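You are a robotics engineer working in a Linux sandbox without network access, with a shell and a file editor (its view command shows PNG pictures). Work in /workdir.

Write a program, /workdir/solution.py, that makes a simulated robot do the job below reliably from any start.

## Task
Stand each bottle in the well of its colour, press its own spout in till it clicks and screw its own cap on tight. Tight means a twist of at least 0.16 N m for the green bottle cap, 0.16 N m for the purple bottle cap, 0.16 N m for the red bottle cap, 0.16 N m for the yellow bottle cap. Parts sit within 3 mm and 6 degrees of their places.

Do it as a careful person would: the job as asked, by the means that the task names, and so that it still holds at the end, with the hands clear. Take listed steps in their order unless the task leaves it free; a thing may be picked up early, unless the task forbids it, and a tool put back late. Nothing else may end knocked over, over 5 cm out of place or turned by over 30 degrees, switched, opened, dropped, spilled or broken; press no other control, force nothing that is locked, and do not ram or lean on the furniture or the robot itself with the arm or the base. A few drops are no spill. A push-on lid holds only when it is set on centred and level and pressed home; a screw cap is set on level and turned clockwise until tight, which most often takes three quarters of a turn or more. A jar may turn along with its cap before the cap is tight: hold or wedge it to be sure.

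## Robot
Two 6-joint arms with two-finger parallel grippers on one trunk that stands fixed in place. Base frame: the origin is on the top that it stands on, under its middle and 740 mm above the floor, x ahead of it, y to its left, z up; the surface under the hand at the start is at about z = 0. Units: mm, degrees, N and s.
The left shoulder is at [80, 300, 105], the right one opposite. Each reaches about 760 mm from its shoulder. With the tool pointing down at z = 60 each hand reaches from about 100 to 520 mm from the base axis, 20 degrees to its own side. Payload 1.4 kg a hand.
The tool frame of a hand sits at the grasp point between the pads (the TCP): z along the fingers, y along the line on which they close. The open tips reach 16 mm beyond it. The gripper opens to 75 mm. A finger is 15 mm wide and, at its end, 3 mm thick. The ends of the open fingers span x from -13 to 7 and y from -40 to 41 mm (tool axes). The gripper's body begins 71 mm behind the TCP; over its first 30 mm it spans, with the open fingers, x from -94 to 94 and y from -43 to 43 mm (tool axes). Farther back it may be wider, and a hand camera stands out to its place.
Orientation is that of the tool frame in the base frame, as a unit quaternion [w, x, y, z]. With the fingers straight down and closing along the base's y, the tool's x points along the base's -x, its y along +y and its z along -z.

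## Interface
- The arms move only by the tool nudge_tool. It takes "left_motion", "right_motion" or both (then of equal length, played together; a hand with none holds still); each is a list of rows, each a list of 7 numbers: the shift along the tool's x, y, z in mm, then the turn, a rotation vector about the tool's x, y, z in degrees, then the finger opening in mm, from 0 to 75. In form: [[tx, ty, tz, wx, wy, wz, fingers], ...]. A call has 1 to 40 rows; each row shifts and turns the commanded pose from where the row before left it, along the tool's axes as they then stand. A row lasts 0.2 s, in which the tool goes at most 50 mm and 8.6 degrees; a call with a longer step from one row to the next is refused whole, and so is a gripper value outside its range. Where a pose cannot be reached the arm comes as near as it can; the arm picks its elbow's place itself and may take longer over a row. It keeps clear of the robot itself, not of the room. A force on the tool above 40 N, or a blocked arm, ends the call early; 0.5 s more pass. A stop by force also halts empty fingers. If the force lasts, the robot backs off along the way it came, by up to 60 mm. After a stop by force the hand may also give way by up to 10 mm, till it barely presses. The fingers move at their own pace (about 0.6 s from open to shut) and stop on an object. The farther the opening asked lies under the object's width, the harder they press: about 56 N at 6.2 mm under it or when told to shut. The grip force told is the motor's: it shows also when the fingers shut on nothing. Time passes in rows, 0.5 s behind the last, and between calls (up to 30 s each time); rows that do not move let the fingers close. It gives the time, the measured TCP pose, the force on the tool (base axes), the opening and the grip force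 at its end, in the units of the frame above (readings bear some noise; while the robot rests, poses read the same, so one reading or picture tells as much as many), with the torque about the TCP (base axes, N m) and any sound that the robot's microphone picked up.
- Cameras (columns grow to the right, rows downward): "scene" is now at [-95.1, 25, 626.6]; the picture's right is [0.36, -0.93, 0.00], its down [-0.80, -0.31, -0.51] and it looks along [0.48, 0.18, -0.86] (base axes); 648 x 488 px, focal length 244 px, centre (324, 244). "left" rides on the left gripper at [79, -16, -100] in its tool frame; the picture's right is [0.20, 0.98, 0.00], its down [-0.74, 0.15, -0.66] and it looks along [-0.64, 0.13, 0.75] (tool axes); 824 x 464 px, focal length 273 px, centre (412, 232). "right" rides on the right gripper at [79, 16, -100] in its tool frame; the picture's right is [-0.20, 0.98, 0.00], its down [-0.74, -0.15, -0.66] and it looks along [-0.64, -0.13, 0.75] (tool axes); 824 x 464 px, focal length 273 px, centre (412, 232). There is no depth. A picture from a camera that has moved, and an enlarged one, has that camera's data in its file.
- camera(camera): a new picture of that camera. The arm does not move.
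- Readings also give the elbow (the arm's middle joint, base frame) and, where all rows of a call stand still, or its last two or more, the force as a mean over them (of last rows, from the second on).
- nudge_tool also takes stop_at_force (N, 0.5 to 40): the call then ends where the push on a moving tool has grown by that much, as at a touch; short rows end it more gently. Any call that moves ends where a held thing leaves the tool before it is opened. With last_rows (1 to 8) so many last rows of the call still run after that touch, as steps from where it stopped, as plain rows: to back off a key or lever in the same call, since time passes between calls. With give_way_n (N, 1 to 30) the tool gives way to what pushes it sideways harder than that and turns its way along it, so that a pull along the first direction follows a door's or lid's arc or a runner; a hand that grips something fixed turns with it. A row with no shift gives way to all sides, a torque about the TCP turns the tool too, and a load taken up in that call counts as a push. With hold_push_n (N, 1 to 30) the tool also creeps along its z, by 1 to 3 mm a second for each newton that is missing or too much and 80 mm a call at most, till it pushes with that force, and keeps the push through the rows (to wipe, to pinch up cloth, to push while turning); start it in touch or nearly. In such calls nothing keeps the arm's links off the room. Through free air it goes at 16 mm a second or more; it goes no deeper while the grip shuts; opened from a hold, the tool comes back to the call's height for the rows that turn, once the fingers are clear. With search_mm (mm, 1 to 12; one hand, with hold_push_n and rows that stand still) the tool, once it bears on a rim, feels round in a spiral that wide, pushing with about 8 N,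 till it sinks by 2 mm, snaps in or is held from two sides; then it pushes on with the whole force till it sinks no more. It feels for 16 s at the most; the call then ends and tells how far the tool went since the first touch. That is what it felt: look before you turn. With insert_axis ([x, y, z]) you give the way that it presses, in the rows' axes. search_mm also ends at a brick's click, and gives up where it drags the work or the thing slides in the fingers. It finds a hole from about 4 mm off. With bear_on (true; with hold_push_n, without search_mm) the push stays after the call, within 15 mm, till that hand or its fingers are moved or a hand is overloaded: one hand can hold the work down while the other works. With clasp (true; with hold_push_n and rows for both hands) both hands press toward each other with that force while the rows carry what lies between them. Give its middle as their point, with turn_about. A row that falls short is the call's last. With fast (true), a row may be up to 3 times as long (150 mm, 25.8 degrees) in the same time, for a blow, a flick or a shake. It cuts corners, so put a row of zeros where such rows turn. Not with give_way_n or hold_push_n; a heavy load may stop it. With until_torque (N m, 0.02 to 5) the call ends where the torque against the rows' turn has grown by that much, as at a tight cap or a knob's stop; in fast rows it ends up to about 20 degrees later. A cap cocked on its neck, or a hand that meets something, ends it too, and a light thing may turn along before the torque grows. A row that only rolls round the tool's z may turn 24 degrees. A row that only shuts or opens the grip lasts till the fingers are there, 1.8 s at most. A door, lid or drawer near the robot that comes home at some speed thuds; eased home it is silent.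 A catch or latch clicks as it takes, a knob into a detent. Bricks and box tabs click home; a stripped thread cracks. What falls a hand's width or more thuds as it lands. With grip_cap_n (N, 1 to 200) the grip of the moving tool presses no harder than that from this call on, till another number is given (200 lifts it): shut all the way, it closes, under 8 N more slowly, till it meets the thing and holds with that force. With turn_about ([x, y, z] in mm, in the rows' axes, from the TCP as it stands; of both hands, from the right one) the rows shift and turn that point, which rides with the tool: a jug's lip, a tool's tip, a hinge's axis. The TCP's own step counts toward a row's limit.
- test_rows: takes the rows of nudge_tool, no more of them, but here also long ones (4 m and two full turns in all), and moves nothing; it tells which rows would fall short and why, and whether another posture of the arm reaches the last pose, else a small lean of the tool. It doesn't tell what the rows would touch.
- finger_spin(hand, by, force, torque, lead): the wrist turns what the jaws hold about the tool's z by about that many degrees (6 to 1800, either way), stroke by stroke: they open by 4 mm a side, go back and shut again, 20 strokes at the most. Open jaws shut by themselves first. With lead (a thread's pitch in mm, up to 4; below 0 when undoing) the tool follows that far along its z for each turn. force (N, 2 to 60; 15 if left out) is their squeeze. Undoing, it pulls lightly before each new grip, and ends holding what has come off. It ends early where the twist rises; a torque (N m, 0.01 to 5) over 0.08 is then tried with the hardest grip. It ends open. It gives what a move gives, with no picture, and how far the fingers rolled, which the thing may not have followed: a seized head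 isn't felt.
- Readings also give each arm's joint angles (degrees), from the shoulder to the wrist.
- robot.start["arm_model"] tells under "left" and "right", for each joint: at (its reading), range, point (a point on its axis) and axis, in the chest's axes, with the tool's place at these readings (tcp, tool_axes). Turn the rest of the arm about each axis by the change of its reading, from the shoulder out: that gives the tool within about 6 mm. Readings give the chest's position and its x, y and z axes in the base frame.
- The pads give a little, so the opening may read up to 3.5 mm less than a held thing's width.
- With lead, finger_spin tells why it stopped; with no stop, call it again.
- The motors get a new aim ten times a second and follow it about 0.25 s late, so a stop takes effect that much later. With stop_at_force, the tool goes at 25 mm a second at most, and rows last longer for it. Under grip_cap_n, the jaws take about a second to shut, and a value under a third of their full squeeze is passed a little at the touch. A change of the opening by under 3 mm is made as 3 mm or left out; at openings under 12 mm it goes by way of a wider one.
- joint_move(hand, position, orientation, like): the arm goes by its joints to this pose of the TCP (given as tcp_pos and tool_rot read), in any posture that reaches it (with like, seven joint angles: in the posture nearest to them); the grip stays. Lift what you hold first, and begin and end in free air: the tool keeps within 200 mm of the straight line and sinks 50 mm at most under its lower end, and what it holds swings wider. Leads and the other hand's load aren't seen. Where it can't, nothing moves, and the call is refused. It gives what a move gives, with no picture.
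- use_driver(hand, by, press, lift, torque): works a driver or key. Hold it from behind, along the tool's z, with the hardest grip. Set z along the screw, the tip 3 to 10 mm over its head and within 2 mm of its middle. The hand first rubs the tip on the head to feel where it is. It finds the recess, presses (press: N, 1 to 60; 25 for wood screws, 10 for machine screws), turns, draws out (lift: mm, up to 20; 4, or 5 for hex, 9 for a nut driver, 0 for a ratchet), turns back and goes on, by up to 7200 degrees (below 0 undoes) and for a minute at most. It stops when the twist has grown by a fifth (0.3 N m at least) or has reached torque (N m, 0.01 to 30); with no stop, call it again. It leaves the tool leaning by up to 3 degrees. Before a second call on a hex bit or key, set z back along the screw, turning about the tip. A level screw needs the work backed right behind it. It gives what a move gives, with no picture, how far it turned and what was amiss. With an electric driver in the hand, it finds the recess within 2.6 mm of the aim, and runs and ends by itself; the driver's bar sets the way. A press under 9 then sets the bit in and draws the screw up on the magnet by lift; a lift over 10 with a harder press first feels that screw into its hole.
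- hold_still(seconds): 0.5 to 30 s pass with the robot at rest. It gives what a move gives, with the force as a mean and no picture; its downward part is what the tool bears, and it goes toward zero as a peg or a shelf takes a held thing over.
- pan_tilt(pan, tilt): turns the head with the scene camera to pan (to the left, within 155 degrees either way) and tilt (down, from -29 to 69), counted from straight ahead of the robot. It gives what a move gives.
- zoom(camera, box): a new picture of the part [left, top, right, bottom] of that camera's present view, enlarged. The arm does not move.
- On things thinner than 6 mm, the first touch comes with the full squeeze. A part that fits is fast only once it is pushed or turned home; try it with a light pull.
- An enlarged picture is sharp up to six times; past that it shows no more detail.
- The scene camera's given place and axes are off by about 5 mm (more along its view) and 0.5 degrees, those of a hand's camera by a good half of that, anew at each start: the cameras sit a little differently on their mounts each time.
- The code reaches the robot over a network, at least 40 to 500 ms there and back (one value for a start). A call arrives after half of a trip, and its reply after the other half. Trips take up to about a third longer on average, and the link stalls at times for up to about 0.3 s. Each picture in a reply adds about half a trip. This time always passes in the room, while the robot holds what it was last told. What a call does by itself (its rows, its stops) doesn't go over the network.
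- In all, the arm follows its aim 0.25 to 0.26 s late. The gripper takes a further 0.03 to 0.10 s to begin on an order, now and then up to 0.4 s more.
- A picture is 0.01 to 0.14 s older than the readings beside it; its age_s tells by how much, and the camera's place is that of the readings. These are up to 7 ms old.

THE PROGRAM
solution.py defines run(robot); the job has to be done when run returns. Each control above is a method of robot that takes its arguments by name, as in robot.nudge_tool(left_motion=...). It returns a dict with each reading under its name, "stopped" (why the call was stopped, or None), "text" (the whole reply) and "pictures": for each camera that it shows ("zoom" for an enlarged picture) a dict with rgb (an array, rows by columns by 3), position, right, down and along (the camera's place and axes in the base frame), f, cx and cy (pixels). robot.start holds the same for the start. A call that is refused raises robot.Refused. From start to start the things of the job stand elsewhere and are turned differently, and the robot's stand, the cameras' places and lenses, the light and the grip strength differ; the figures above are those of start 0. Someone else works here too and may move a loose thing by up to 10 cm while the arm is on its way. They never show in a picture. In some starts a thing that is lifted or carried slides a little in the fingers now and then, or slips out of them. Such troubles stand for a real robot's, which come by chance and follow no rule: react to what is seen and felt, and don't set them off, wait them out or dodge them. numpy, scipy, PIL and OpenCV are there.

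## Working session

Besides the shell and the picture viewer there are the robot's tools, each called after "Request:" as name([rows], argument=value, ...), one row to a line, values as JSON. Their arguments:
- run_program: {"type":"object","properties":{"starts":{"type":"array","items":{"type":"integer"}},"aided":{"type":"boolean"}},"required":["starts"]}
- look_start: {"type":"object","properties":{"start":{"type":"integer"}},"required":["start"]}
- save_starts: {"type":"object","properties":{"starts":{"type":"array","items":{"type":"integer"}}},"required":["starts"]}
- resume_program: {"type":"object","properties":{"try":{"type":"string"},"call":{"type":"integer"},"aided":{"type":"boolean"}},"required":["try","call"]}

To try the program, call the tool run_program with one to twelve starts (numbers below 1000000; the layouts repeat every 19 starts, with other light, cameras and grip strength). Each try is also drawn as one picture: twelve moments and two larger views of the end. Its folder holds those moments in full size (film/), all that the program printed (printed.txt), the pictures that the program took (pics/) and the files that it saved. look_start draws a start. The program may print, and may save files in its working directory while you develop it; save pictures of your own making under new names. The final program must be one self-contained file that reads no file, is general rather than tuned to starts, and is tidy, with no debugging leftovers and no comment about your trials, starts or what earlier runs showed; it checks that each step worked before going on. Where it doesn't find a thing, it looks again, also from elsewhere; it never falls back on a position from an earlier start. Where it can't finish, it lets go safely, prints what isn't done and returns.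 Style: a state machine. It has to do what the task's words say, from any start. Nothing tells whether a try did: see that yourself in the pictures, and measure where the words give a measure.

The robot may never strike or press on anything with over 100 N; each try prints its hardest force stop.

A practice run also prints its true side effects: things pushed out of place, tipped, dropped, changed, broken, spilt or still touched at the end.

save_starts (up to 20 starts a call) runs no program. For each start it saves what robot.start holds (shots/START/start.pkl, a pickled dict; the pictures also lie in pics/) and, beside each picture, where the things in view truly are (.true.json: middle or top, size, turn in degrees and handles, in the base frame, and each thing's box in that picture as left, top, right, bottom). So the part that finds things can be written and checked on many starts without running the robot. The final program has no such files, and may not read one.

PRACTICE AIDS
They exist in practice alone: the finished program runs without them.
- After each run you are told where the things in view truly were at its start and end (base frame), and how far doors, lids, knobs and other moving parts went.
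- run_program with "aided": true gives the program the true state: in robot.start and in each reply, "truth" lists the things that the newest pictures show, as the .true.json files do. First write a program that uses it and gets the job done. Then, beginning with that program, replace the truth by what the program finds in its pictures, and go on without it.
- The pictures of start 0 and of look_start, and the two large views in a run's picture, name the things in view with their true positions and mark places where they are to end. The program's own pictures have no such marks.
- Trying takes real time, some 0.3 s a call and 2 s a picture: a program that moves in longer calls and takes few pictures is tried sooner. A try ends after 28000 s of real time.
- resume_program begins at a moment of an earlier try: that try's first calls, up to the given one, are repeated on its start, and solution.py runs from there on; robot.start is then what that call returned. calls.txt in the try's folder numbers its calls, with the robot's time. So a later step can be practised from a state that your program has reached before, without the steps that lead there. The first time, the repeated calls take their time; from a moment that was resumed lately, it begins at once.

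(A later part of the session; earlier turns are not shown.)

Request:
run_program(starts=[172,173,174,175,177,180,182,195,198,185,186,206])

```text
start 172: the program ran to its end; ended at 2584 s after 1174 calls; force stops 0; side effects: none; picture: runs/050_start172/film.png
truly, at the start (base frame, mm): green bottle middle [642.0, 331.0, 44.0], turned -105.0 degrees; purple bottle middle [497.0, 57.0, 44.0], turned 44.0 degrees; red bottle middle [495.0, 347.0, 44.0], turned 28.0 degrees; yellow bottle middle [366.0, 192.0, 44.0], turned 108.0 degrees; green spout middle [280.0, 144.0, 11.0], turned -3.0 degrees; green bottle cap middle [250.0, 200.0, 16.0], turned -116.0 degrees; purple spout middle [258.0, -192.0, 11.0], turned -5.0 degrees; purple bottle cap middle [371.0, 23.0, 16.0], turned -153.0 degrees; red spout middle [436.0, 7.0, 11.0], turned -89.0 degrees; red bottle cap middle [359.0, -212.0, 16.0], turned -107.0 degrees; yellow spout middle [335.0, 66.0, 24.0], turned 168.0 degrees; yellow bottle cap middle [410.0, -74.0, 16.0], turned -106.0 degrees; bottle leaflet middle [670.0, -80.0, 133.0], turned -136.0 degrees; spout board middle [140.0, -13.0, 8.0], turned -135.0 degrees
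truly, at the end (base frame, mm): green bottle middle [493.0, 226.0, 52.0], turned -135.0 degrees; purple bottle middle [441.0, 175.0, 52.0], turned 42.0 degrees; red bottle middle [390.0, 124.0, 52.0], turned -47.0 degrees; yellow bottle middle [339.0, 74.0, 52.0], turned 132.0 degrees; green bottle cap middle [493.0, 226.0, 101.0], turned 166.0 degrees; purple bottle cap middle [441.0, 175.0, 101.0], turned -170.0 degrees; red bottle cap middle [390.0, 124.0, 101.0], turned -138.0 degrees; yellow bottle cap middle [339.0, 74.0, 101.0], turned -123.0 degrees
lay_down: the red spout has slid too far to be laid down here
grasp: the fingers closed to 5.2 mm on the red spout
fit: the red spout does not go in
screw: 'left_mean force'
All bottles are in their wells, spouts in and caps tight.

start 173: the program ran to its end; ended at 1940 s after 973 calls; force stops 0; side effects: none; picture: runs/050_start173/film.png
truly, at the start (base frame, mm): green bottle middle [202.0, -108.0, 44.0], turned 128.0 degrees; purple bottle middle [169.0, 34.0, 44.0], turned -168.0 degrees; red bottle middle [410.0, -373.0, 44.0], turned -10.0 degrees; yellow bottle middle [241.0, -323.0, 44.0], turned 63.0 degrees; green spout middle [552.0, -340.0, 11.0], turned 57.0 degrees; green bottle cap middle [397.0, -148.0, 16.0], turned 56.0 degrees; purple spout middle [687.0, -335.0, 11.0], turned 21.0 degrees; purple bottle cap middle [472.0, -174.0, 16.0], turned 59.0 degrees; red bottle cap middle [679.0, -492.0, 16.0], turned -88.0 degrees; yellow spout middle [465.0, -589.0, 11.0], turned -44.0 degrees; yellow bottle cap middle [734.0, -569.0, 16.0], turned 146.0 degrees; spout board middle [543.0, -532.0, 8.0], turned -45.0 degrees; bottle leaflet middle [584.0, -19.0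, 133.0], turned -39.0 degrees
truly, at the end (base frame, mm): green bottle middle [304.0, -180.0, 52.0], turned 133.0 degrees; purple bottle middle [355.0, -231.0, 52.0], turned 132.0 degrees; red bottle middle [406.0, -281.0, 52.0], turned 42.0 degrees; yellow bottle middle [457.0, -332.0, 52.0], turned -48.0 degrees; green bottle cap middle [304.0, -180.0, 101.0], turned 148.0 degrees; purple spout middle [355.0, -231.0, 102.0], turned 130.0 degrees; purple bottle cap middle [355.0, -231.0, 101.0], turned -111.0 degrees; red spout middle [406.0, -281.0, 102.0], turned 69.0 degrees; red bottle cap middle [406.0, -281.0, 101.0], turned -135.0 degrees; yellow spout middle [457.0, -332.0, 102.0], turned -123.0 degrees; yellow bottle cap middle [457.0, -332.0, 101.0], turned -166.0 degrees; spout board middle [543.0, -532.0, 8.0], turned -45.0 degrees
All bottles are in their wells, spouts in and caps tight.

start 174: the program ran to its end; ended at 1727 s after 929 calls; force stops 0; side effects: none; picture: runs/050_start174/film.png
truly, at the start (base frame, mm): green bottle middle [310.0, 334.0, 44.0], turned -74.0 degrees; purple bottle middle [559.0, 164.0, 44.0], turned -25.0 degrees; red bottle middle [534.0, 397.0, 44.0], turned -136.0 degrees; yellow bottle middle [696.0, 376.0, 44.0], turned -126.0 degrees; green spout middle [349.0, 149.0, 11.0], turned -124.0 degrees; green bottle cap middle [197.0, -58.0, 16.0], turned -105.0 degrees; purple spout middle [97.0, -103.0, 11.0], turned 61.0 degrees; purple bottle cap middle [357.0, -13.0, 16.0], turned 112.0 degrees; red spout middle [201.0, -191.0, 11.0], turned -63.0 degrees; red bottle cap middle [256.0, 213.0, 16.0], turned 16.0 degrees; yellow spout middle [246.0, -106.0, 11.0], turned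 147.0 degrees; yellow bottle cap middle [277.0, -2.0, 16.0], turned 59.0 degrees; spout board middle [175.0, 23.0, 8.0], turned -135.0 degrees; bottle leaflet middle [736.0, 10.0, 133.0], turned -131.0 degrees
truly, at the end (base frame, mm): green bottle middle [528.0, 262.0, 52.0], turned -138.0 degrees; purple bottle middle [477.0, 211.0, 52.0], turned -48.0 degrees; red bottle middle [426.0, 160.0, 52.0], turned 133.0 degrees; yellow bottle middle [375.0, 109.0, 52.0], turned -137.0 degrees; green bottle cap middle [528.0, 262.0, 101.0], turned 108.0 degrees; purple bottle cap middle [477.0, 211.0, 101.0], turned -151.0 degrees; red bottle cap middle [426.0, 160.0, 101.0], turned 137.0 degrees; yellow bottle cap middle [375.0, 109.0, 101.0], turned 169.0 degrees
All bottles are in their wells, spouts in and caps tight.

start 175: the program ran to its end; ended at 1784 s after 971 calls; force stops 0; side effects: none; picture: runs/050_start175/film.png
truly, at the start (base frame, mm): green bottle middle [294.0, 461.0, 44.0], turned 31.0 degrees; purple bottle middle [659.0, 442.0, 44.0], turned -116.0 degrees; red bottle middle [363.0, 351.0, 44.0], turned 180.0 degrees; green spout middle [297.0, 141.0, 11.0], turned -116.0 degrees; green bottle cap middle [560.0, 96.0, 16.0], turned 51.0 degrees; purple spout middle [324.0, -50.0, 11.0], turned -56.0 degrees; purple bottle cap middle [264.0, 241.0, 16.0], turned 139.0 degrees; red spout middle [492.0, 9.0, 11.0], turned -106.0 degrees; red bottle cap middle [359.0, 249.0, 16.0], turned 14.0 degrees; yellow spout middle [509.0, 365.0, 11.0], turned -144.0 degrees; yellow bottle cap middle [237.0, -170.0, 16.0], turned -142.0 degrees; spout board middle [175.0, 23.0, 8.0], turned -135.0 degrees; bottle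 leaflet middle [675.0, -52.0, 133.0], turned -141.0 degrees
truly, at the end (base frame, mm): green bottle middle [528.0, 262.0, 52.0], turned -47.0 degrees; purple bottle middle [477.0, 211.0, 52.0], turned -138.0 degrees; red bottle middle [426.0, 160.0, 52.0], turned 132.0 degrees; yellow bottle middle [375.0, 109.0, 52.0], turned 42.0 degrees; green bottle cap middle [528.0, 262.0, 101.0], turned 146.0 degrees; purple bottle cap middle [477.0, 211.0, 101.0], turned 132.0 degrees; red bottle cap middle [426.0, 160.0, 101.0], turned 104.0 degrees; yellow bottle cap middle [375.0, 109.0, 101.0], turned -138.0 degrees
All bottles are in their wells, spouts in and caps tight.

start 177: the program ran to its end; ended at 1754 s after 835 calls; force stops 0; side effects: none; picture: runs/050_start177/film.png
truly, at the start (base frame, mm): green bottle middle [322.0, 231.0, 44.0], turned 0.0 degrees; purple bottle middle [478.0, 83.0, 44.0], turned -38.0 degrees; red bottle middle [545.0, 312.0, 44.0], turned 97.0 degrees; yellow bottle middle [409.0, 260.0, 44.0], turned 141.0 degrees; green spout middle [300.0, -222.0, 11.0], turned 7.0 degrees; green bottle cap middle [389.0, 27.0, 16.0], turned -162.0 degrees; purple spout middle [219.0, -102.0, 11.0], turned 131.0 degrees; purple bottle cap middle [429.0, -47.0, 16.0], turned -40.0 degrees; red spout middle [292.0, 182.0, 11.0], turned -36.0 degrees; red bottle cap middle [363.0, -82.0, 16.0], turned 87.0 degrees; yellow spout middle [52.0, 86.0, 11.0], turned -175.0 degrees; yellow bottle cap middle [232.0, -184.0, 16.0], turned 7.0 degrees; bottle leaflet middle [567.0, -130.0, 133.0], turned -134.0 degrees; spout board middle [140.0, -13.0, 8.0], turned -135.0 degrees
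truly, at the end (base frame, mm): green bottle middle [492.0, 226.0, 52.0], turned -47.0 degrees; purple bottle middle [441.0, 175.0, 52.0], turned -47.0 degrees; red bottle middle [390.0, 124.0, 52.0], turned 42.0 degrees; yellow bottle middle [339.0, 74.0, 52.0], turned 132.0 degrees; green bottle cap middle [492.0, 226.0, 101.0], turned 166.0 degrees; purple bottle cap middle [441.0, 175.0, 101.0], turned -76.0 degrees; red bottle cap middle [390.0, 124.0, 101.0], turned -62.0 degrees; yellow bottle cap middle [339.0, 74.0, 101.0], turned 163.0 degrees
All bottles are in their wells, spouts in and caps tight.

start 180: the program ran to its end; ended at 1771 s after 896 calls; force stops 0; side effects: none; picture: runs/050_start180/film.png
truly, at the start (base frame, mm): green bottle middle [562.0, 421.0, 44.0], turned 115.0 degrees; purple bottle middle [764.0, 355.0, 44.0], turned -175.0 degrees; red bottle middle [678.0, 427.0, 44.0], turned 42.0 degrees; yellow bottle middle [630.0, 496.0, 44.0], turned 109.0 degrees; green spout middle [436.0, -165.0, 11.0], turned 36.0 degrees; green bottle cap middle [267.0, -57.0, 16.0], turned 112.0 degrees; purple spout middle [146.0, 125.0, 11.0], turned -179.0 degrees; purple bottle cap middle [479.0, 333.0, 16.0], turned -163.0 degrees; red spout middle [329.0, 222.0, 11.0], turned 156.0 degrees; red bottle cap middle [240.0, -112.0, 16.0], turned -44.0 degrees; yellow spout middle [476.0, 117.0, 11.0], turned -32.0 degrees; yellow bottle cap middle [403.0, -25.0, 16.0], turned -63.0 degrees; spout board middle [175.0, 23.0, 8.0], turned -135.0 degrees; bottle leaflet middle [725.0, 18.0, 133.0], turned -127.0 degrees
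truly, at the end (base frame, mm): green bottle middle [527.0, 262.0, 52.0], turned 42.0 degrees; purple bottle middle [477.0, 211.0, 52.0], turned 132.0 degrees; red bottle middle [426.0, 160.0, 52.0], turned -48.0 degrees; yellow bottle middle [375.0, 109.0, 52.0], turned 42.0 degrees; green bottle cap middle [527.0, 262.0, 101.0], turned 163.0 degrees; purple bottle cap middle [477.0, 211.0, 101.0], turned 147.0 degrees; red bottle cap middle [426.0, 160.0, 101.0], turned -137.0 degrees; yellow bottle cap middle [375.0, 109.0, 101.0], turned -138.0 degrees
All bottles are in their wells, spouts in and caps tight.

start 182: the program ran to its end; ended at 1896 s after 972 calls; force stops 0; side effects: none; picture: runs/050_start182/film.png
truly, at the start (base frame, mm): green bottle middle [710.0, 383.0, 44.0], turned -13.0 degrees; purple bottle middle [787.0, 237.0, 44.0], turned 112.0 degrees; red bottle middle [439.0, 294.0, 44.0], turned 54.0 degrees; yellow bottle middle [567.0, 173.0, 44.0], turned -116.0 degrees; green spout middle [83.0, -103.0, 11.0], turned 153.0 degrees; green bottle cap middle [344.0, 279.0, 16.0], turned 159.0 degrees; purple spout middle [304.0, -54.0, 11.0], turned 166.0 degrees; purple bottle cap middle [523.0, 117.0, 16.0], turned -137.0 degrees; red spout middle [396.0, 27.0, 11.0], turned 171.0 degrees; red bottle cap middle [201.0, -141.0, 16.0], turned -146.0 degrees; yellow spout middle [300.0, 186.0, 11.0], turned 77.0 degrees; yellow bottle cap middle [429.0, -25.0, 16.0], turned 26.0 degrees; bottle leaflet middle [587.0, -61.0, 133.0], turned -134.0 degrees; spout board middle [175.0, 23.0, 8.0], turned -135.0 degrees
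truly, at the end (base frame, mm): green bottle middle [527.0, 262.0, 52.0], turned -48.0 degrees; purple bottle middle [477.0, 211.0, 52.0], turned 43.0 degrees; red bottle middle [426.0, 160.0, 52.0], turned 42.0 degrees; yellow bottle middle [375.0, 109.0, 52.0], turned -138.0 degrees; green bottle cap middle [527.0, 262.0, 101.0], turned 163.0 degrees; purple bottle cap middle [477.0, 211.0, 101.0], turned -167.0 degrees; red bottle cap middle [426.0, 160.0, 101.0], turned -123.0 degrees; yellow bottle cap middle [375.0, 109.0, 101.0], turned 145.0 degrees
All bottles are in their wells, spouts in and caps tight.

start 195: the program ran to its end; ended at 1708 s after 876 calls; force stops 0; side effects: none; picture: runs/050_start195/film.png
truly, at the start (base frame, mm): green bottle middle [452.0, 63.0, 44.0], turned -134.0 degrees; purple bottle middle [286.0, 209.0, 44.0], turned -109.0 degrees; red bottle middle [496.0, 171.0, 44.0], turned 20.0 degrees; yellow bottle middle [423.0, 273.0, 44.0], turned 84.0 degrees; green spout middle [10.0, 89.0, 11.0], turned -82.0 degrees; green bottle cap middle [223.0, 138.0, 16.0], turned -180.0 degrees; purple spout middle [284.0, -332.0, 11.0], turned 55.0 degrees; purple bottle cap middle [473.0, -40.0, 16.0], turned 62.0 degrees; red spout middle [186.0, 84.0, 11.0], turned 60.0 degrees; red bottle cap middle [346.0, -65.0, 16.0], turned 161.0 degrees; yellow spout middle [432.0, -114.0, 11.0], turned -156.0 degrees; yellow bottle cap middle [280.0, -205.0, 16.0], turned -52.0 degrees; bottle leaflet middle [541.0, -208.0, 133.0], turned -138.0 degrees; spout board middle [34.0, -119.0, 8.0], turned -135.0 degrees
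truly, at the end (base frame, mm): green bottle middle [386.0, 120.0, 52.0], turned -138.0 degrees; purple bottle middle [335.0, 69.0, 52.0], turned -137.0 degrees; red bottle middle [284.0, 18.0, 52.0], turned -48.0 degrees; yellow bottle middle [233.0, -33.0, 52.0], turned 42.0 degrees; green bottle cap middle [386.0, 120.0, 101.0], turned 133.0 degrees; purple spout middle [335.0, 69.0, 102.0], turned -114.0 degrees; purple bottle cap middle [335.0, 69.0, 101.0], turned 163.0 degrees; red bottle cap middle [284.0, 18.0, 101.0], turned -46.0 degrees; yellow bottle cap middle [233.0, -33.0, 101.0], turned -168.0 degrees; spout board middle [34.0, -119.0, 8.0], turned -135.0 degrees
All bottles are in their wells, spouts in and caps tight.

start 198: the program ran to its end; ended at 1907 s after 1021 calls; force stops 0; side effects: none; picture: runs/050_start198/film.png
truly, at the start (base frame, mm): green bottle middle [275.0, 70.0, 44.0], turned 50.0 degrees; purple bottle middle [210.0, -119.0, 44.0], turned 84.0 degrees; red bottle middle [229.0, 35.0, 44.0], turned -50.0 degrees; yellow bottle middle [134.0, 187.0, 44.0], turned 89.0 degrees; green spout middle [569.0, -79.0, 11.0], turned -116.0 degrees; green bottle cap middle [312.0, -345.0, 16.0], turned 36.0 degrees; purple spout middle [597.0, -147.0, 11.0], turned 26.0 degrees; purple bottle cap middle [380.0, -447.0, 16.0], turned 19.0 degrees; red spout middle [656.0, -533.0, 11.0], turned -163.0 degrees; red bottle cap middle [755.0, -323.0, 16.0], turned -155.0 degrees; yellow spout middle [447.0, 26.0, 11.0], turned -84.0 degrees; yellow bottle cap middle [544.0, -283.0, 16.0], turned -18.0 degrees; spout board middle [543.0, -390.0, 8.0], turned -45.0 degrees; bottle leaflet middle [617.0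, 132.0, 133.0], turned -45.0 degrees
truly, at the end (base frame, mm): green bottle middle [304.0, -38.0, 52.0], turned 43.0 degrees; purple bottle middle [355.0, -89.0, 52.0], turned 133.0 degrees; red bottle middle [406.0, -140.0, 52.0], turned -48.0 degrees; yellow bottle middle [456.0, -192.0, 52.0], turned 45.0 degrees; green bottle cap middle [304.0, -38.0, 101.0], turned -154.0 degrees; purple bottle cap middle [355.0, -89.0, 101.0], turned -92.0 degrees; red spout middle [406.0, -140.0, 102.0], turned 56.0 degrees; red bottle cap middle [406.0, -140.0, 101.0], turned 135.0 degrees; yellow bottle cap middle [456.0, -192.0, 101.0], turned -104.0 degrees; spout board middle [543.0, -390.0, 8.0], turned -45.0 degrees
All bottles are in their wells, spouts in and caps tight.

start 185: the program ran to its end; ended at 2622 s after 1218 calls; force stops 0; side effects: none; picture: runs/050_start185/film.png
truly, at the start (base frame, mm): green bottle middle [28.0, 108.0, 44.0], turned -8.0 degrees; purple bottle middle [300.0, -156.0, 44.0], turned 180.0 degrees; red bottle middle [183.0, -34.0, 44.0], turned -176.0 degrees; yellow bottle middle [347.0, 31.0, 44.0], turned 109.0 degrees; green spout middle [545.0, -86.0, 11.0], turned -33.0 degrees; green bottle cap middle [766.0, -284.0, 16.0], turned -115.0 degrees; purple spout middle [474.0, -527.0, 11.0], turned -83.0 degrees; purple bottle cap middle [167.0, -132.0, 16.0], turned -45.0 degrees; red spout middle [468.0, -426.0, 11.0], turned 47.0 degrees; red bottle cap middle [707.0, -139.0, 16.0], turned -86.0 degrees; yellow spout middle [558.0, -277.0, 11.0], turned -144.0 degrees; yellow bottle cap middle [672.0, -365.0, 16.0], turned 128.0 degrees; spout board middle [543.0, -390.0, 8.0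], turned -45.0 degrees; bottle leaflet middle [604.0, 138.0, 133.0], turned -43.0 degrees
truly, at the end (base frame, mm): green bottle middle [304.0, -38.0, 52.0], turned -137.0 degrees; purple bottle middle [355.0, -89.0, 52.0], turned 132.0 degrees; red bottle middle [406.0, -140.0, 52.0], turned 42.0 degrees; yellow bottle middle [457.0, -191.0, 52.0], turned 132.0 degrees; green bottle cap middle [304.0, -38.0, 101.0], turned -117.0 degrees; purple bottle cap middle [355.0, -89.0, 101.0], turned -106.0 degrees; red bottle cap middle [406.0, -140.0, 101.0], turned -110.0 degrees; yellow spout middle [457.0, -191.0, 102.0], turned -169.0 degrees; yellow bottle cap middle [457.0, -191.0, 101.0], turned 159.0 degrees; spout board middle [543.0, -390.0, 8.0], turned -45.0 degrees
fit: the red bottle does not go in
lay_down: the red bottle has slid too far to be laid down here
carry: the left arm was stopped: stopped in row 6 (left hand): the held thing left the tool; the commanded pose is now the measured one
All bottles are in their wells, spouts in and caps tight.

start 186: the program ran to its end; ended at 2120 s after 963 calls; force stops 0; side effects: none; picture: runs/050_start186/film.png
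truly, at the start (base frame, mm): green bottle middle [610.0, 255.0, 44.0], turned -156.0 degrees; purple bottle middle [475.0, 280.0, 44.0], turned 72.0 degrees; red bottle middle [526.0, 134.0, 44.0], turned 27.0 degrees; yellow bottle middle [725.0, 111.0, 44.0], turned 156.0 degrees; green spout middle [218.0, -48.0, 11.0], turned -88.0 degrees; green bottle cap middle [-5.0, -182.0, 16.0], turned 26.0 degrees; purple spout middle [218.0, -203.0, 11.0], turned -162.0 degrees; purple bottle cap middle [234.0, -117.0, 16.0], turned -110.0 degrees; red spout middle [307.0, 199.0, 11.0], turned 147.0 degrees; red bottle cap middle [409.0, -57.0, 16.0], turned 49.0 degrees; yellow spout middle [393.0, 191.0, 11.0], turned 69.0 degrees; yellow bottle cap middle [458.0, 8.0, 16.0], turned -17.0 degrees; bottle leaflet middle [600.0, -149.0, 133.0], turned -137.0 degrees; spout board middle [105.0, -48.0, 8.0], turned -135.0 degrees
truly, at the end (base frame, mm): green bottle middle [457.0, 191.0, 52.0], turned -48.0 degrees; purple bottle middle [406.0, 140.0, 52.0], turned 43.0 degrees; red bottle middle [355.0, 89.0, 52.0], turned 42.0 degrees; yellow bottle middle [304.0, 38.0, 52.0], turned 134.0 degrees; green bottle cap middle [457.0, 191.0, 101.0], turned 105.0 degrees; purple bottle cap middle [406.0, 140.0, 101.0], turned -147.0 degrees; red bottle cap middle [355.0, 89.0, 101.0], turned 161.0 degrees; yellow bottle cap middle [304.0, 38.0, 101.0], turned -169.0 degrees
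carry: the left arm was stopped: stopped in row 5 (left hand): the held thing left the tool; the commanded pose is now the measured one
grasp: the fingers closed to 23.0 mm on the yellow spout
grasp: the fingers closed to 19.4 mm on the yellow spout
All bottles are in their wells, spouts in and caps tight.

start 206: the program ran to its end; ended at 1637 s after 877 calls; force stops 0; side effects: none; picture: runs/050_start206/film.png
truly, at the start (base frame, mm): green bottle middle [179.0, 579.0, 44.0], turned -129.0 degrees; purple bottle middle [386.0, 621.0, 44.0], turned -41.0 degrees; red bottle middle [353.0, 286.0, 44.0], turned -140.0 degrees; yellow bottle middle [366.0, 554.0, 44.0], turned 98.0 degrees; green spout middle [285.0, 249.0, 24.0], turned 9.0 degrees; green bottle cap middle [393.0, 381.0, 16.0], turned 56.0 degrees; purple spout middle [338.0, 3.0, 11.0], turned 39.0 degrees; purple bottle cap middle [303.0, 95.0, 16.0], turned 101.0 degrees; red bottle cap middle [462.0, -87.0, 16.0], turned -138.0 degrees; yellow spout middle [359.0, 218.0, 11.0], turned 150.0 degrees; yellow bottle cap middle [66.0, 121.0, 16.0], turned -3.0 degrees; bottle leaflet middle [570.0, 274.0, 133.0], turned -85.0 degrees; spout board middle [208.0, 40.0, 8.0], turned -90.0 degrees
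truly, at the end (base frame, mm): green bottle middle [288.0, 458.0, 52.0], turned 177.0 degrees; purple bottle middle [288.0, 386.0, 52.0], turned -92.0 degrees; red bottle middle [288.0, 314.0, 52.0], turned 177.0 degrees; yellow bottle middle [288.0, 242.0, 52.0], turned 87.0 degrees; green bottle cap middle [288.0, 458.0, 101.0], turned 146.0 degrees; purple bottle cap middle [288.0, 386.0, 101.0], turned 148.0 degrees; red bottle cap middle [288.0, 314.0, 101.0], turned -104.0 degrees; yellow bottle cap middle [288.0, 242.0, 101.0], turned -150.0 degrees
All bottles are in their wells, spouts in and caps tight.
```

```bash
cd /workdir; cp solution.py dev/sol_050.py; cp -r src dev/src_050; ls runs/050_start172 | head; ls runs/050_start172/pics | wc -l; head -c 900 runs/050_start172/calls.txt; echo; grep -n -i -E "stopped|reach" runs/050_start172/calls.txt | cut -c1-220 | head -30; cat dev/debug.py
```

```text
calls.txt
film
film.png
pics
printed.txt
solution.py
384
1 4.8 s nudge_tool
2 9.4 s nudge_tool
3 9.8 s zoom
4 10.4 s zoom
5 10.9 s zoom
6 11.5 s zoom
7 12.1 s zoom
8 12.6 s zoom
9 13.2 s zoom
10 13.8 s zoom
11 14.3 s zoom
12 26.5 s zoom
13 32.1 s nudge_tool
14 32.5 s zoom
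15 33.2 s zoom
16 40.6 s nudge_tool
17 41.0 s zoom
18 51.1 s nudge_tool
19 53.2 s nudge_tool
20 53.6 s zoom
21 58.1 s nudge_tool
22 58.5 s zoom
23 65.9 s nudge_tool
24 66.3 s zoom
25 73.1 s nudge_tool
26 73.5 s zoom
27 77.6 s nudge_tool
28 77.9 s zoom
29 85.6 s nudge_tool
30 85.9 s zoom
31 86.7 s zoom
32 93.0 s nudge_tool
33 93.3 s zoom
34 97.1 s nudge_tool
35 97.5 s zoom
36 104.9 s nudge_tool
37 105.3 s zoom
38 110.1 s nudge_tool
39 110.5 s zoom
40 118.4 s nudge_tool
41 118.8 s zoom
42 128.2 s nudge_tool
43 130.7 s nudge_tool
44 131.1 s zoom
45 152.4 s nudge_tool
46 152.8 s camera
47 155.4 s nudge_tool
48 157.2 s nudge_tool
49 157.6 s zoom
50 159.5 s nudge_tool
51 160.8 s nu

# ================= DEV ONLY
import pickle, base64, zlib, time, traceback
np.set_printoptions(precision=1, suppress=True, linewidth=170)
LOG = open('log.txt', 'w'); G = dict(n=0, truth={}, job=None, pic=0)
def log(*a):
    print(f'[{G["n"]}]', *a, file=LOG); LOG.flush()
class Rob:
    def __init__(s, r): s.r = r; s.start = r.start; s.Refused = r.Refused
    def __getattr__(s, k):
        f = getattr(s.r, k)
        def g(**kw):
            G['n'] += 1
            r = f(**kw); G['last'] = r
            for t in r.get('truth') or (): G['truth'][t['name']] = t
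            if k in ('nudge_tool', 'joint_move'):
                h = 'left' if 'left_motion' in kw or kw.get('hand') == 'left' else 'right'
                G.setdefault('trace', []).append((G['n'], h, {a: b for a, b in kw.items()}, {a: b for a, b in r.items() if a not in ('pictures', 'truth')}))
                if r['stopped'] or any('out of reach' in key for key in r): log('STOP', r['stopped'], [(key, r[key]) for key in r if 'out of reach' in key])
                for key in r:
                    if 'sound' in key or 'hear' in key: log('SOUND', key, r[key])
            return r
        return g
def overlay(v, items, tag):
    im = np.clip(v.rgb, 0, 255).astype(np.uint8)
    for t, M in items:
        for pieces, _ in t.faces:
            P, _ = outline(v, [apply(M, p) for p in pieces])
            for p in v.project(P)[0]: cv2.circle(im, tuple(np.round(p).astype(int)), 0, (0, 255, 255))
    cv2.imwrite(f'd{G["n"]:04d}_{tag}.jpg', im[..., ::-1], [1, 92])
_fit = Fit.__init__
def _f(s, view, guesses, camera_covariance=np.diag(FIXED**2), reaches=(5, 3, 2, 1, 1), first=np.zeros(6)):
    _fit(s, view, guesses, camera_covariance, reaches, first)
    if (reaches[-1] == 0.6 or reaches[0] == 6) and DEBUG:
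        log('fit', s.step, np.sqrt(np.diag(s.covariance))[:3], ' '.join(f'{t.name}:{a:.2f}' + (str((M - M0)[:3, 3]) if t.held is not None else '') for (t, M0, _), M, a in zip(guesses, s.poses, s.agreement)))
        p, view.pose = view.pose, s.camera
        overlay(view, [(g[0], M) for g, M in zip(guesses, s.poses)], 'fit'); view.pose = p
Fit.__init__ = _f
_rec = World.record
def _r(s, view, part, pose):
    old = part.pose; _rec(s, view, part, pose)
    if old is None: log('found', part.name, part.middle, f'tilt {tilt(part.pose):.0f} ev {part.evidence:.2f}')
    elif old[:3, 2] @ part.pose[:3, 2] < 0.9 or norm(apply(old, part.shape.middle) - part.middle) > 12: log('changed', part.name, apply(old, part.shape.middle), part.middle, f'dot {old[:3, 2] @ part.pose[:3, 2]:.1f} ev {part.evidence:.2f}')
World.record = _r
class P(pickle.Pickler):
    def persistent_id(s, o): return 'R' if isinstance(o, Rob) else ('C', o.__name__) if isinstance(o, type) and globals().get(o.__name__) is o and o.__module__ == Job.__module__ else None
class U(pickle.Unpickler):
    def persistent_load(s, i): return G['rob'] if i == 'R' else globals()[i[1]]
_step = Job.step
def _s(job, state):
    for a in job.arms: a.reply = {k: v for k, v in a.reply.items() if k not in ('pictures', 'truth', 'arm_model')}
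    with open(f's{G["n"]:04d}_{state.__name__}.pkl', 'wb') as f: P(f).dump((job, state.__name__, G['n']))
    m = job.move; t0 = time.process_time()
    log('==', state.__name__, *([m.part.name, m.arm.side, 'stage' if m.goal is not None else '', f'cost {m.cost:.1f} w{m.hold.width} o{m.opening} pitch {tilt(m.tool) - 90:.0f}'] if m and state.__name__ in ('approach', 'grasp') else []), f't={G.get("last", {}).get("time", 0):.0f} cpu={t0:.0f}')
    if STOP(job, state.__name__): return None
    def wrapped():
        try: return state()
        except Exception as e:
            if not isinstance(e, Trouble): log(traceback.format_exc()); G['crashes'] = G.get('crashes', 0) + 1
            raise
    wrapped.__name__ = state.__name__
    if G.get('crashes', 0) > 1: return None
    return _step(job, wrapped)
Job.step = _s
_print = print
def print(*a, **k):
    if 'file' not in k: log(*a)
    if 'file' in k or not str(a[0]).startswith('  '): _print(*a, **k)
def run(robot):
    G['rob'] = r = Rob(robot)
    try:
        if RESUME:
            import io
            job, name, G['n'] = U(io.BytesIO(zlib.decompress(base64.b64decode(RESUME)))).load()
            r.start = dict(robot.start, pictures={k: dict(rgb=np.zeros(s, np.uint8), f=f) for k, (s, f) in CAMS.items()})
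            G['job'] = job
            for t in (job.world.rack, job.world.board, job.world.leaflet, *job.world.parts.values()):
                t.shape = SHAPES[t.kind]
            for a in job.arms:
                if not hasattr(a, 'first_q'): a.first_q = np.array([0, 25, -16, 81, 0, 0.]); a.calibrations = 1
            if not hasattr(job, 'part'): job.part = job.move.part
            G['head'] = r.start['head pan, tilt'] = robot.start.get('head pan, tilt')
            state = getattr(job, FIRST or name)
            while state: state = job.step(state)
        else:
            G['job'] = job = Job(r); job.run()
    except Exception: _print(traceback.format_exc()[-1500:]); log(traceback.format_exc())
    pickle.dump(G.get('trace'), open('trace.pkl', 'wb'))
    _print('calls', G['n'], 'done', ''.join(p.colour[0] + p.kind[0] + ' ' for p in G['job'].world.parts.values() if p.done))
```

```bash
cd /workdir && python build.py && ls runs/050_start185/pics | grep png | tr '\n' ' ' | cut -c1-2500; cat dev/pm.py
```

```text
000_left.png 000_right.png 000_scene.png 004_zoom.png 005_zoom.png 006_zoom.png 007_zoom.png 008_zoom.png 009_zoom.png 010_zoom.png 011_zoom.png 012_zoom.png 014_zoom.png 018_zoom.png 019_zoom.png 022_zoom.png 025_zoom.png 028_zoom.png 031_zoom.png 034_zoom.png 038_zoom.png 041_zoom.png 042_zoom.png 045_zoom.png 048_zoom.png 050_zoom.png 054_zoom.png 057_zoom.png 059_zoom.png 062_right.png 065_zoom.png 080_zoom.png 087_right.png 088_zoom.png 094_right.png 1014_zoom.png 1017_zoom.png 1020_right.png 1023_zoom.png 1040_zoom.png 1043_zoom.png 1052_right.png 1054_zoom.png 1057_right.png 1061_zoom.png 1073_zoom.png 1078_right.png 1079_zoom.png 1083_right.png 1097_zoom.png 1099_right.png 1100_zoom.png 1143_zoom.png 1146_zoom.png 1150_right.png 1153_zoom.png 1173_zoom.png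 1176_zoom.png 1186_right.png 1189_zoom.png 1192_left.png 1195_zoom.png 1210_zoom.png 1217_left.png 1218_zoom.png 1223_left.png 1233_zoom.png 1237_right.png 1238_zoom.png 1286_zoom.png 129_right.png 130_zoom.png 135_right.png 165_right.png 166_zoom.png 171_right.png 199_zoom.png 202_zoom.png 215_right.png 217_zoom.png 221_right.png 224_zoom.png 239_zoom.png 245_right.png 246_zoom.png 249_right.png 260_zoom.png 262_zoom.png 265_left.png 268_zoom.png 281_zoom.png 286_left.png 290_zoom.png 294_right.png 297_zoom.png 308_zoom.png 315_right.png 316_zoom.png 318_right.png 329_zoom.png 332_zoom.png 336_right.png 339_zoom.png 356_zoom.png 361_right.png 362_zoom.png 365_right.png 379_zoom.png 381_zoom.png 384_right.png 387_zoom.png 407_zoom.png 409_zoom.png 419_right.png 421_zoom.png 424_right.png 427_zoom.png 429_zoom.png 448_zoom.png 454_right.png 455_zoom.png 457_right.png 471_zoom.png 473_zoom.png 476_right.png 479_zoom.png 495_zoom.png 501_right.png 502_zoom.png 505_right.png 512_zoom.png 515_right.png 516_zoom.png 529_zoom.png 531_zoom.png 535_left.png 538_zoom.png 559_zoom.png 565_left.png 566_zoom.png 571_left.png 578_zoom.png 583_right.png 584_zoom.png 605_zoom.png 607_zoom.png 610_right.png 614_zoom.png 629_zoom.png 635_right.png 636_zoom.png 639_right.png 651_zoom.png 654_right.png 655_zoom.png 672_zoom.png 674_zoom.png 677_right.png 680_zoom.png 700_zoom.png 702_zoom.png 711_right.png 713_zoom.png 716_right.png 719_zoom.png 738_zoom.png 743_right.png 744_zoom.png 747_right.png 758_zoom.png 761_right.png 762_zoom.png 789_zoom.png 791_zoom.png 794_right.png 797_zoom.png 812_zoom.png 817_right.png 818_zoom.png 821_right.png 834_zoom.png 836_right.png 837_zoom.png 884_zoom.png 887_zoom.png 890_righ
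exec(open('dev/t_kind.py').read().split("def marks")[0])
d=rundir(sys.argv[1]);C,get=pics(d);a,b=int(sys.argv[2]),int(sys.argv[3])
ns=[n for n in C if a<=n<=b];print(ns);ims=[]
for n in ns:
    im=get(n)['rgb'].copy();cv2.putText(im,str(n),(10,40),0,1.3,(255,0,0),3);ims.append(im)
mont(ims,int(sys.argv[4]) if len(sys.argv)>4 else 3,w=int(sys.argv[5]) if len(sys.argv)>5 else 600)
```

Request:
run_program(starts=[172,185,186])

```text
start 172: the program ran to its end; ended at 2233 s after 996 calls; force stops 0; side effects: none; picture: runs/051_start172/film.png
truly, at the start (base frame, mm): green bottle middle [642.0, 331.0, 44.0], turned -105.0 degrees; purple bottle middle [497.0, 57.0, 44.0], turned 44.0 degrees; red bottle middle [495.0, 347.0, 44.0], turned 28.0 degrees; yellow bottle middle [366.0, 192.0, 44.0], turned 108.0 degrees; green spout middle [280.0, 144.0, 11.0], turned -3.0 degrees; green bottle cap middle [250.0, 200.0, 16.0], turned -116.0 degrees; purple spout middle [258.0, -192.0, 11.0], turned -5.0 degrees; purple bottle cap middle [371.0, 23.0, 16.0], turned -153.0 degrees; red spout middle [436.0, 7.0, 11.0], turned -89.0 degrees; red bottle cap middle [359.0, -212.0, 16.0], turned -107.0 degrees; yellow spout middle [335.0, 66.0, 24.0], turned 168.0 degrees; yellow bottle cap middle [410.0, -74.0, 16.0], turned -106.0 degrees; bottle leaflet middle [670.0, -80.0, 133.0], turned -136.0 degrees; spout board middle [140.0, -13.0, 8.0], turned -135.0 degrees
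truly, at the end (base frame, mm): green bottle middle [492.0, 226.0, 52.0], turned -137.0 degrees; purple bottle middle [441.0, 175.0, 52.0], turned 42.0 degrees; red bottle middle [390.0, 124.0, 52.0], turned -46.0 degrees; yellow bottle middle [339.0, 74.0, 52.0], turned 132.0 degrees; green bottle cap middle [492.0, 226.0, 101.0], turned 163.0 degrees; purple bottle cap middle [441.0, 175.0, 101.0], turned 161.0 degrees; red bottle cap middle [390.0, 124.0, 101.0], turned -136.0 degrees; yellow bottle cap middle [339.0, 74.0, 101.0], turned -124.0 degrees
All bottles are in their wells, spouts in and caps tight.
calls 996 done gb pb rb yb gc pc rc yc gs ps rs ys

start 185: the program ran to its end; ended at 2157 s after 990 calls; force stops 0; side effects: none; picture: runs/051_start185/film.png
truly, at the start (base frame, mm): green bottle middle [28.0, 108.0, 44.0], turned -8.0 degrees; purple bottle middle [300.0, -156.0, 44.0], turned 180.0 degrees; red bottle middle [183.0, -34.0, 44.0], turned -176.0 degrees; yellow bottle middle [347.0, 31.0, 44.0], turned 109.0 degrees; green spout middle [545.0, -86.0, 11.0], turned -33.0 degrees; green bottle cap middle [766.0, -284.0, 16.0], turned -115.0 degrees; purple spout middle [474.0, -527.0, 11.0], turned -83.0 degrees; purple bottle cap middle [167.0, -132.0, 16.0], turned -45.0 degrees; red spout middle [468.0, -426.0, 11.0], turned 47.0 degrees; red bottle cap middle [707.0, -139.0, 16.0], turned -86.0 degrees; yellow spout middle [558.0, -277.0, 11.0], turned -144.0 degrees; yellow bottle cap middle [672.0, -365.0, 16.0], turned 128.0 degrees; spout board middle [543.0, -390.0, 8.0], turned -45.0 degrees; bottle leaflet middle [604.0, 138.0, 133.0], turned -43.0 degrees
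truly, at the end (base frame, mm): green bottle middle [304.0, -38.0, 52.0], turned -138.0 degrees; purple bottle middle [355.0, -89.0, 52.0], turned -138.0 degrees; red bottle middle [406.0, -140.0, 52.0], turned 132.0 degrees; yellow bottle middle [457.0, -191.0, 52.0], turned 132.0 degrees; green bottle cap middle [304.0, -38.0, 101.0], turned 165.0 degrees; purple bottle cap middle [355.0, -89.0, 101.0], turned -107.0 degrees; red bottle cap middle [406.0, -140.0, 101.0], turned -102.0 degrees; yellow spout middle [457.0, -191.0, 102.0], turned -135.0 degrees; yellow bottle cap middle [457.0, -191.0, 101.0], turned 160.0 degrees; spout board middle [543.0, -390.0, 8.0], turned -45.0 degrees
All bottles are in their wells, spouts in and caps tight.
calls 990 done gb pb rb yb gc pc rc yc gs ps rs ys

start 186: the program ran to its end; ended at 2060 s after 946 calls; force stops 0; side effects: none; picture: runs/051_start186/film.png
truly, at the start (base frame, mm): green bottle middle [610.0, 255.0, 44.0], turned -156.0 degrees; purple bottle middle [475.0, 280.0, 44.0], turned 72.0 degrees; red bottle middle [526.0, 134.0, 44.0], turned 27.0 degrees; yellow bottle middle [725.0, 111.0, 44.0], turned 156.0 degrees; green spout middle [218.0, -48.0, 11.0], turned -88.0 degrees; green bottle cap middle [-5.0, -182.0, 16.0], turned 26.0 degrees; purple spout middle [218.0, -203.0, 11.0], turned -162.0 degrees; purple bottle cap middle [234.0, -117.0, 16.0], turned -110.0 degrees; red spout middle [307.0, 199.0, 11.0], turned 147.0 degrees; red bottle cap middle [409.0, -57.0, 16.0], turned 49.0 degrees; yellow spout middle [393.0, 191.0, 11.0], turned 69.0 degrees; yellow bottle cap middle [458.0, 8.0, 16.0], turned -17.0 degrees; bottle leaflet middle [600.0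, -149.0, 133.0], turned -137.0 degrees; spout board middle [105.0, -48.0, 8.0], turned -135.0 degrees
truly, at the end (base frame, mm): green bottle middle [457.0, 191.0, 52.0], turned 132.0 degrees; purple bottle middle [406.0, 140.0, 52.0], turned 43.0 degrees; red bottle middle [355.0, 89.0, 52.0], turned 42.0 degrees; yellow bottle middle [304.0, 38.0, 52.0], turned 132.0 degrees; green bottle cap middle [457.0, 191.0, 101.0], turned 102.0 degrees; purple bottle cap middle [406.0, 140.0, 101.0], turned -151.0 degrees; red bottle cap middle [355.0, 89.0, 101.0], turned 161.0 degrees; yellow bottle cap middle [304.0, 38.0, 101.0], turned -169.0 degrees
carry: the right arm was stopped: stopped in row 10 (right hand): the held thing left the tool; the commanded pose is now the measured one
All bottles are in their wells, spouts in and caps tight.
calls 946 done gb pb rb yb gc pc rc yc gs ps rs ys
```

```bash
cd /workdir && python dev/pm.py 050_start185 59 260 5 380
```

```text
[61, 67, 68, 73, 103, 104, 109, 135, 136, 141, 165, 168, 180, 182, 185, 188, 202, 208, 209, 212, 222, 224, 226, 229, 242, 246, 250, 253, 256]
```

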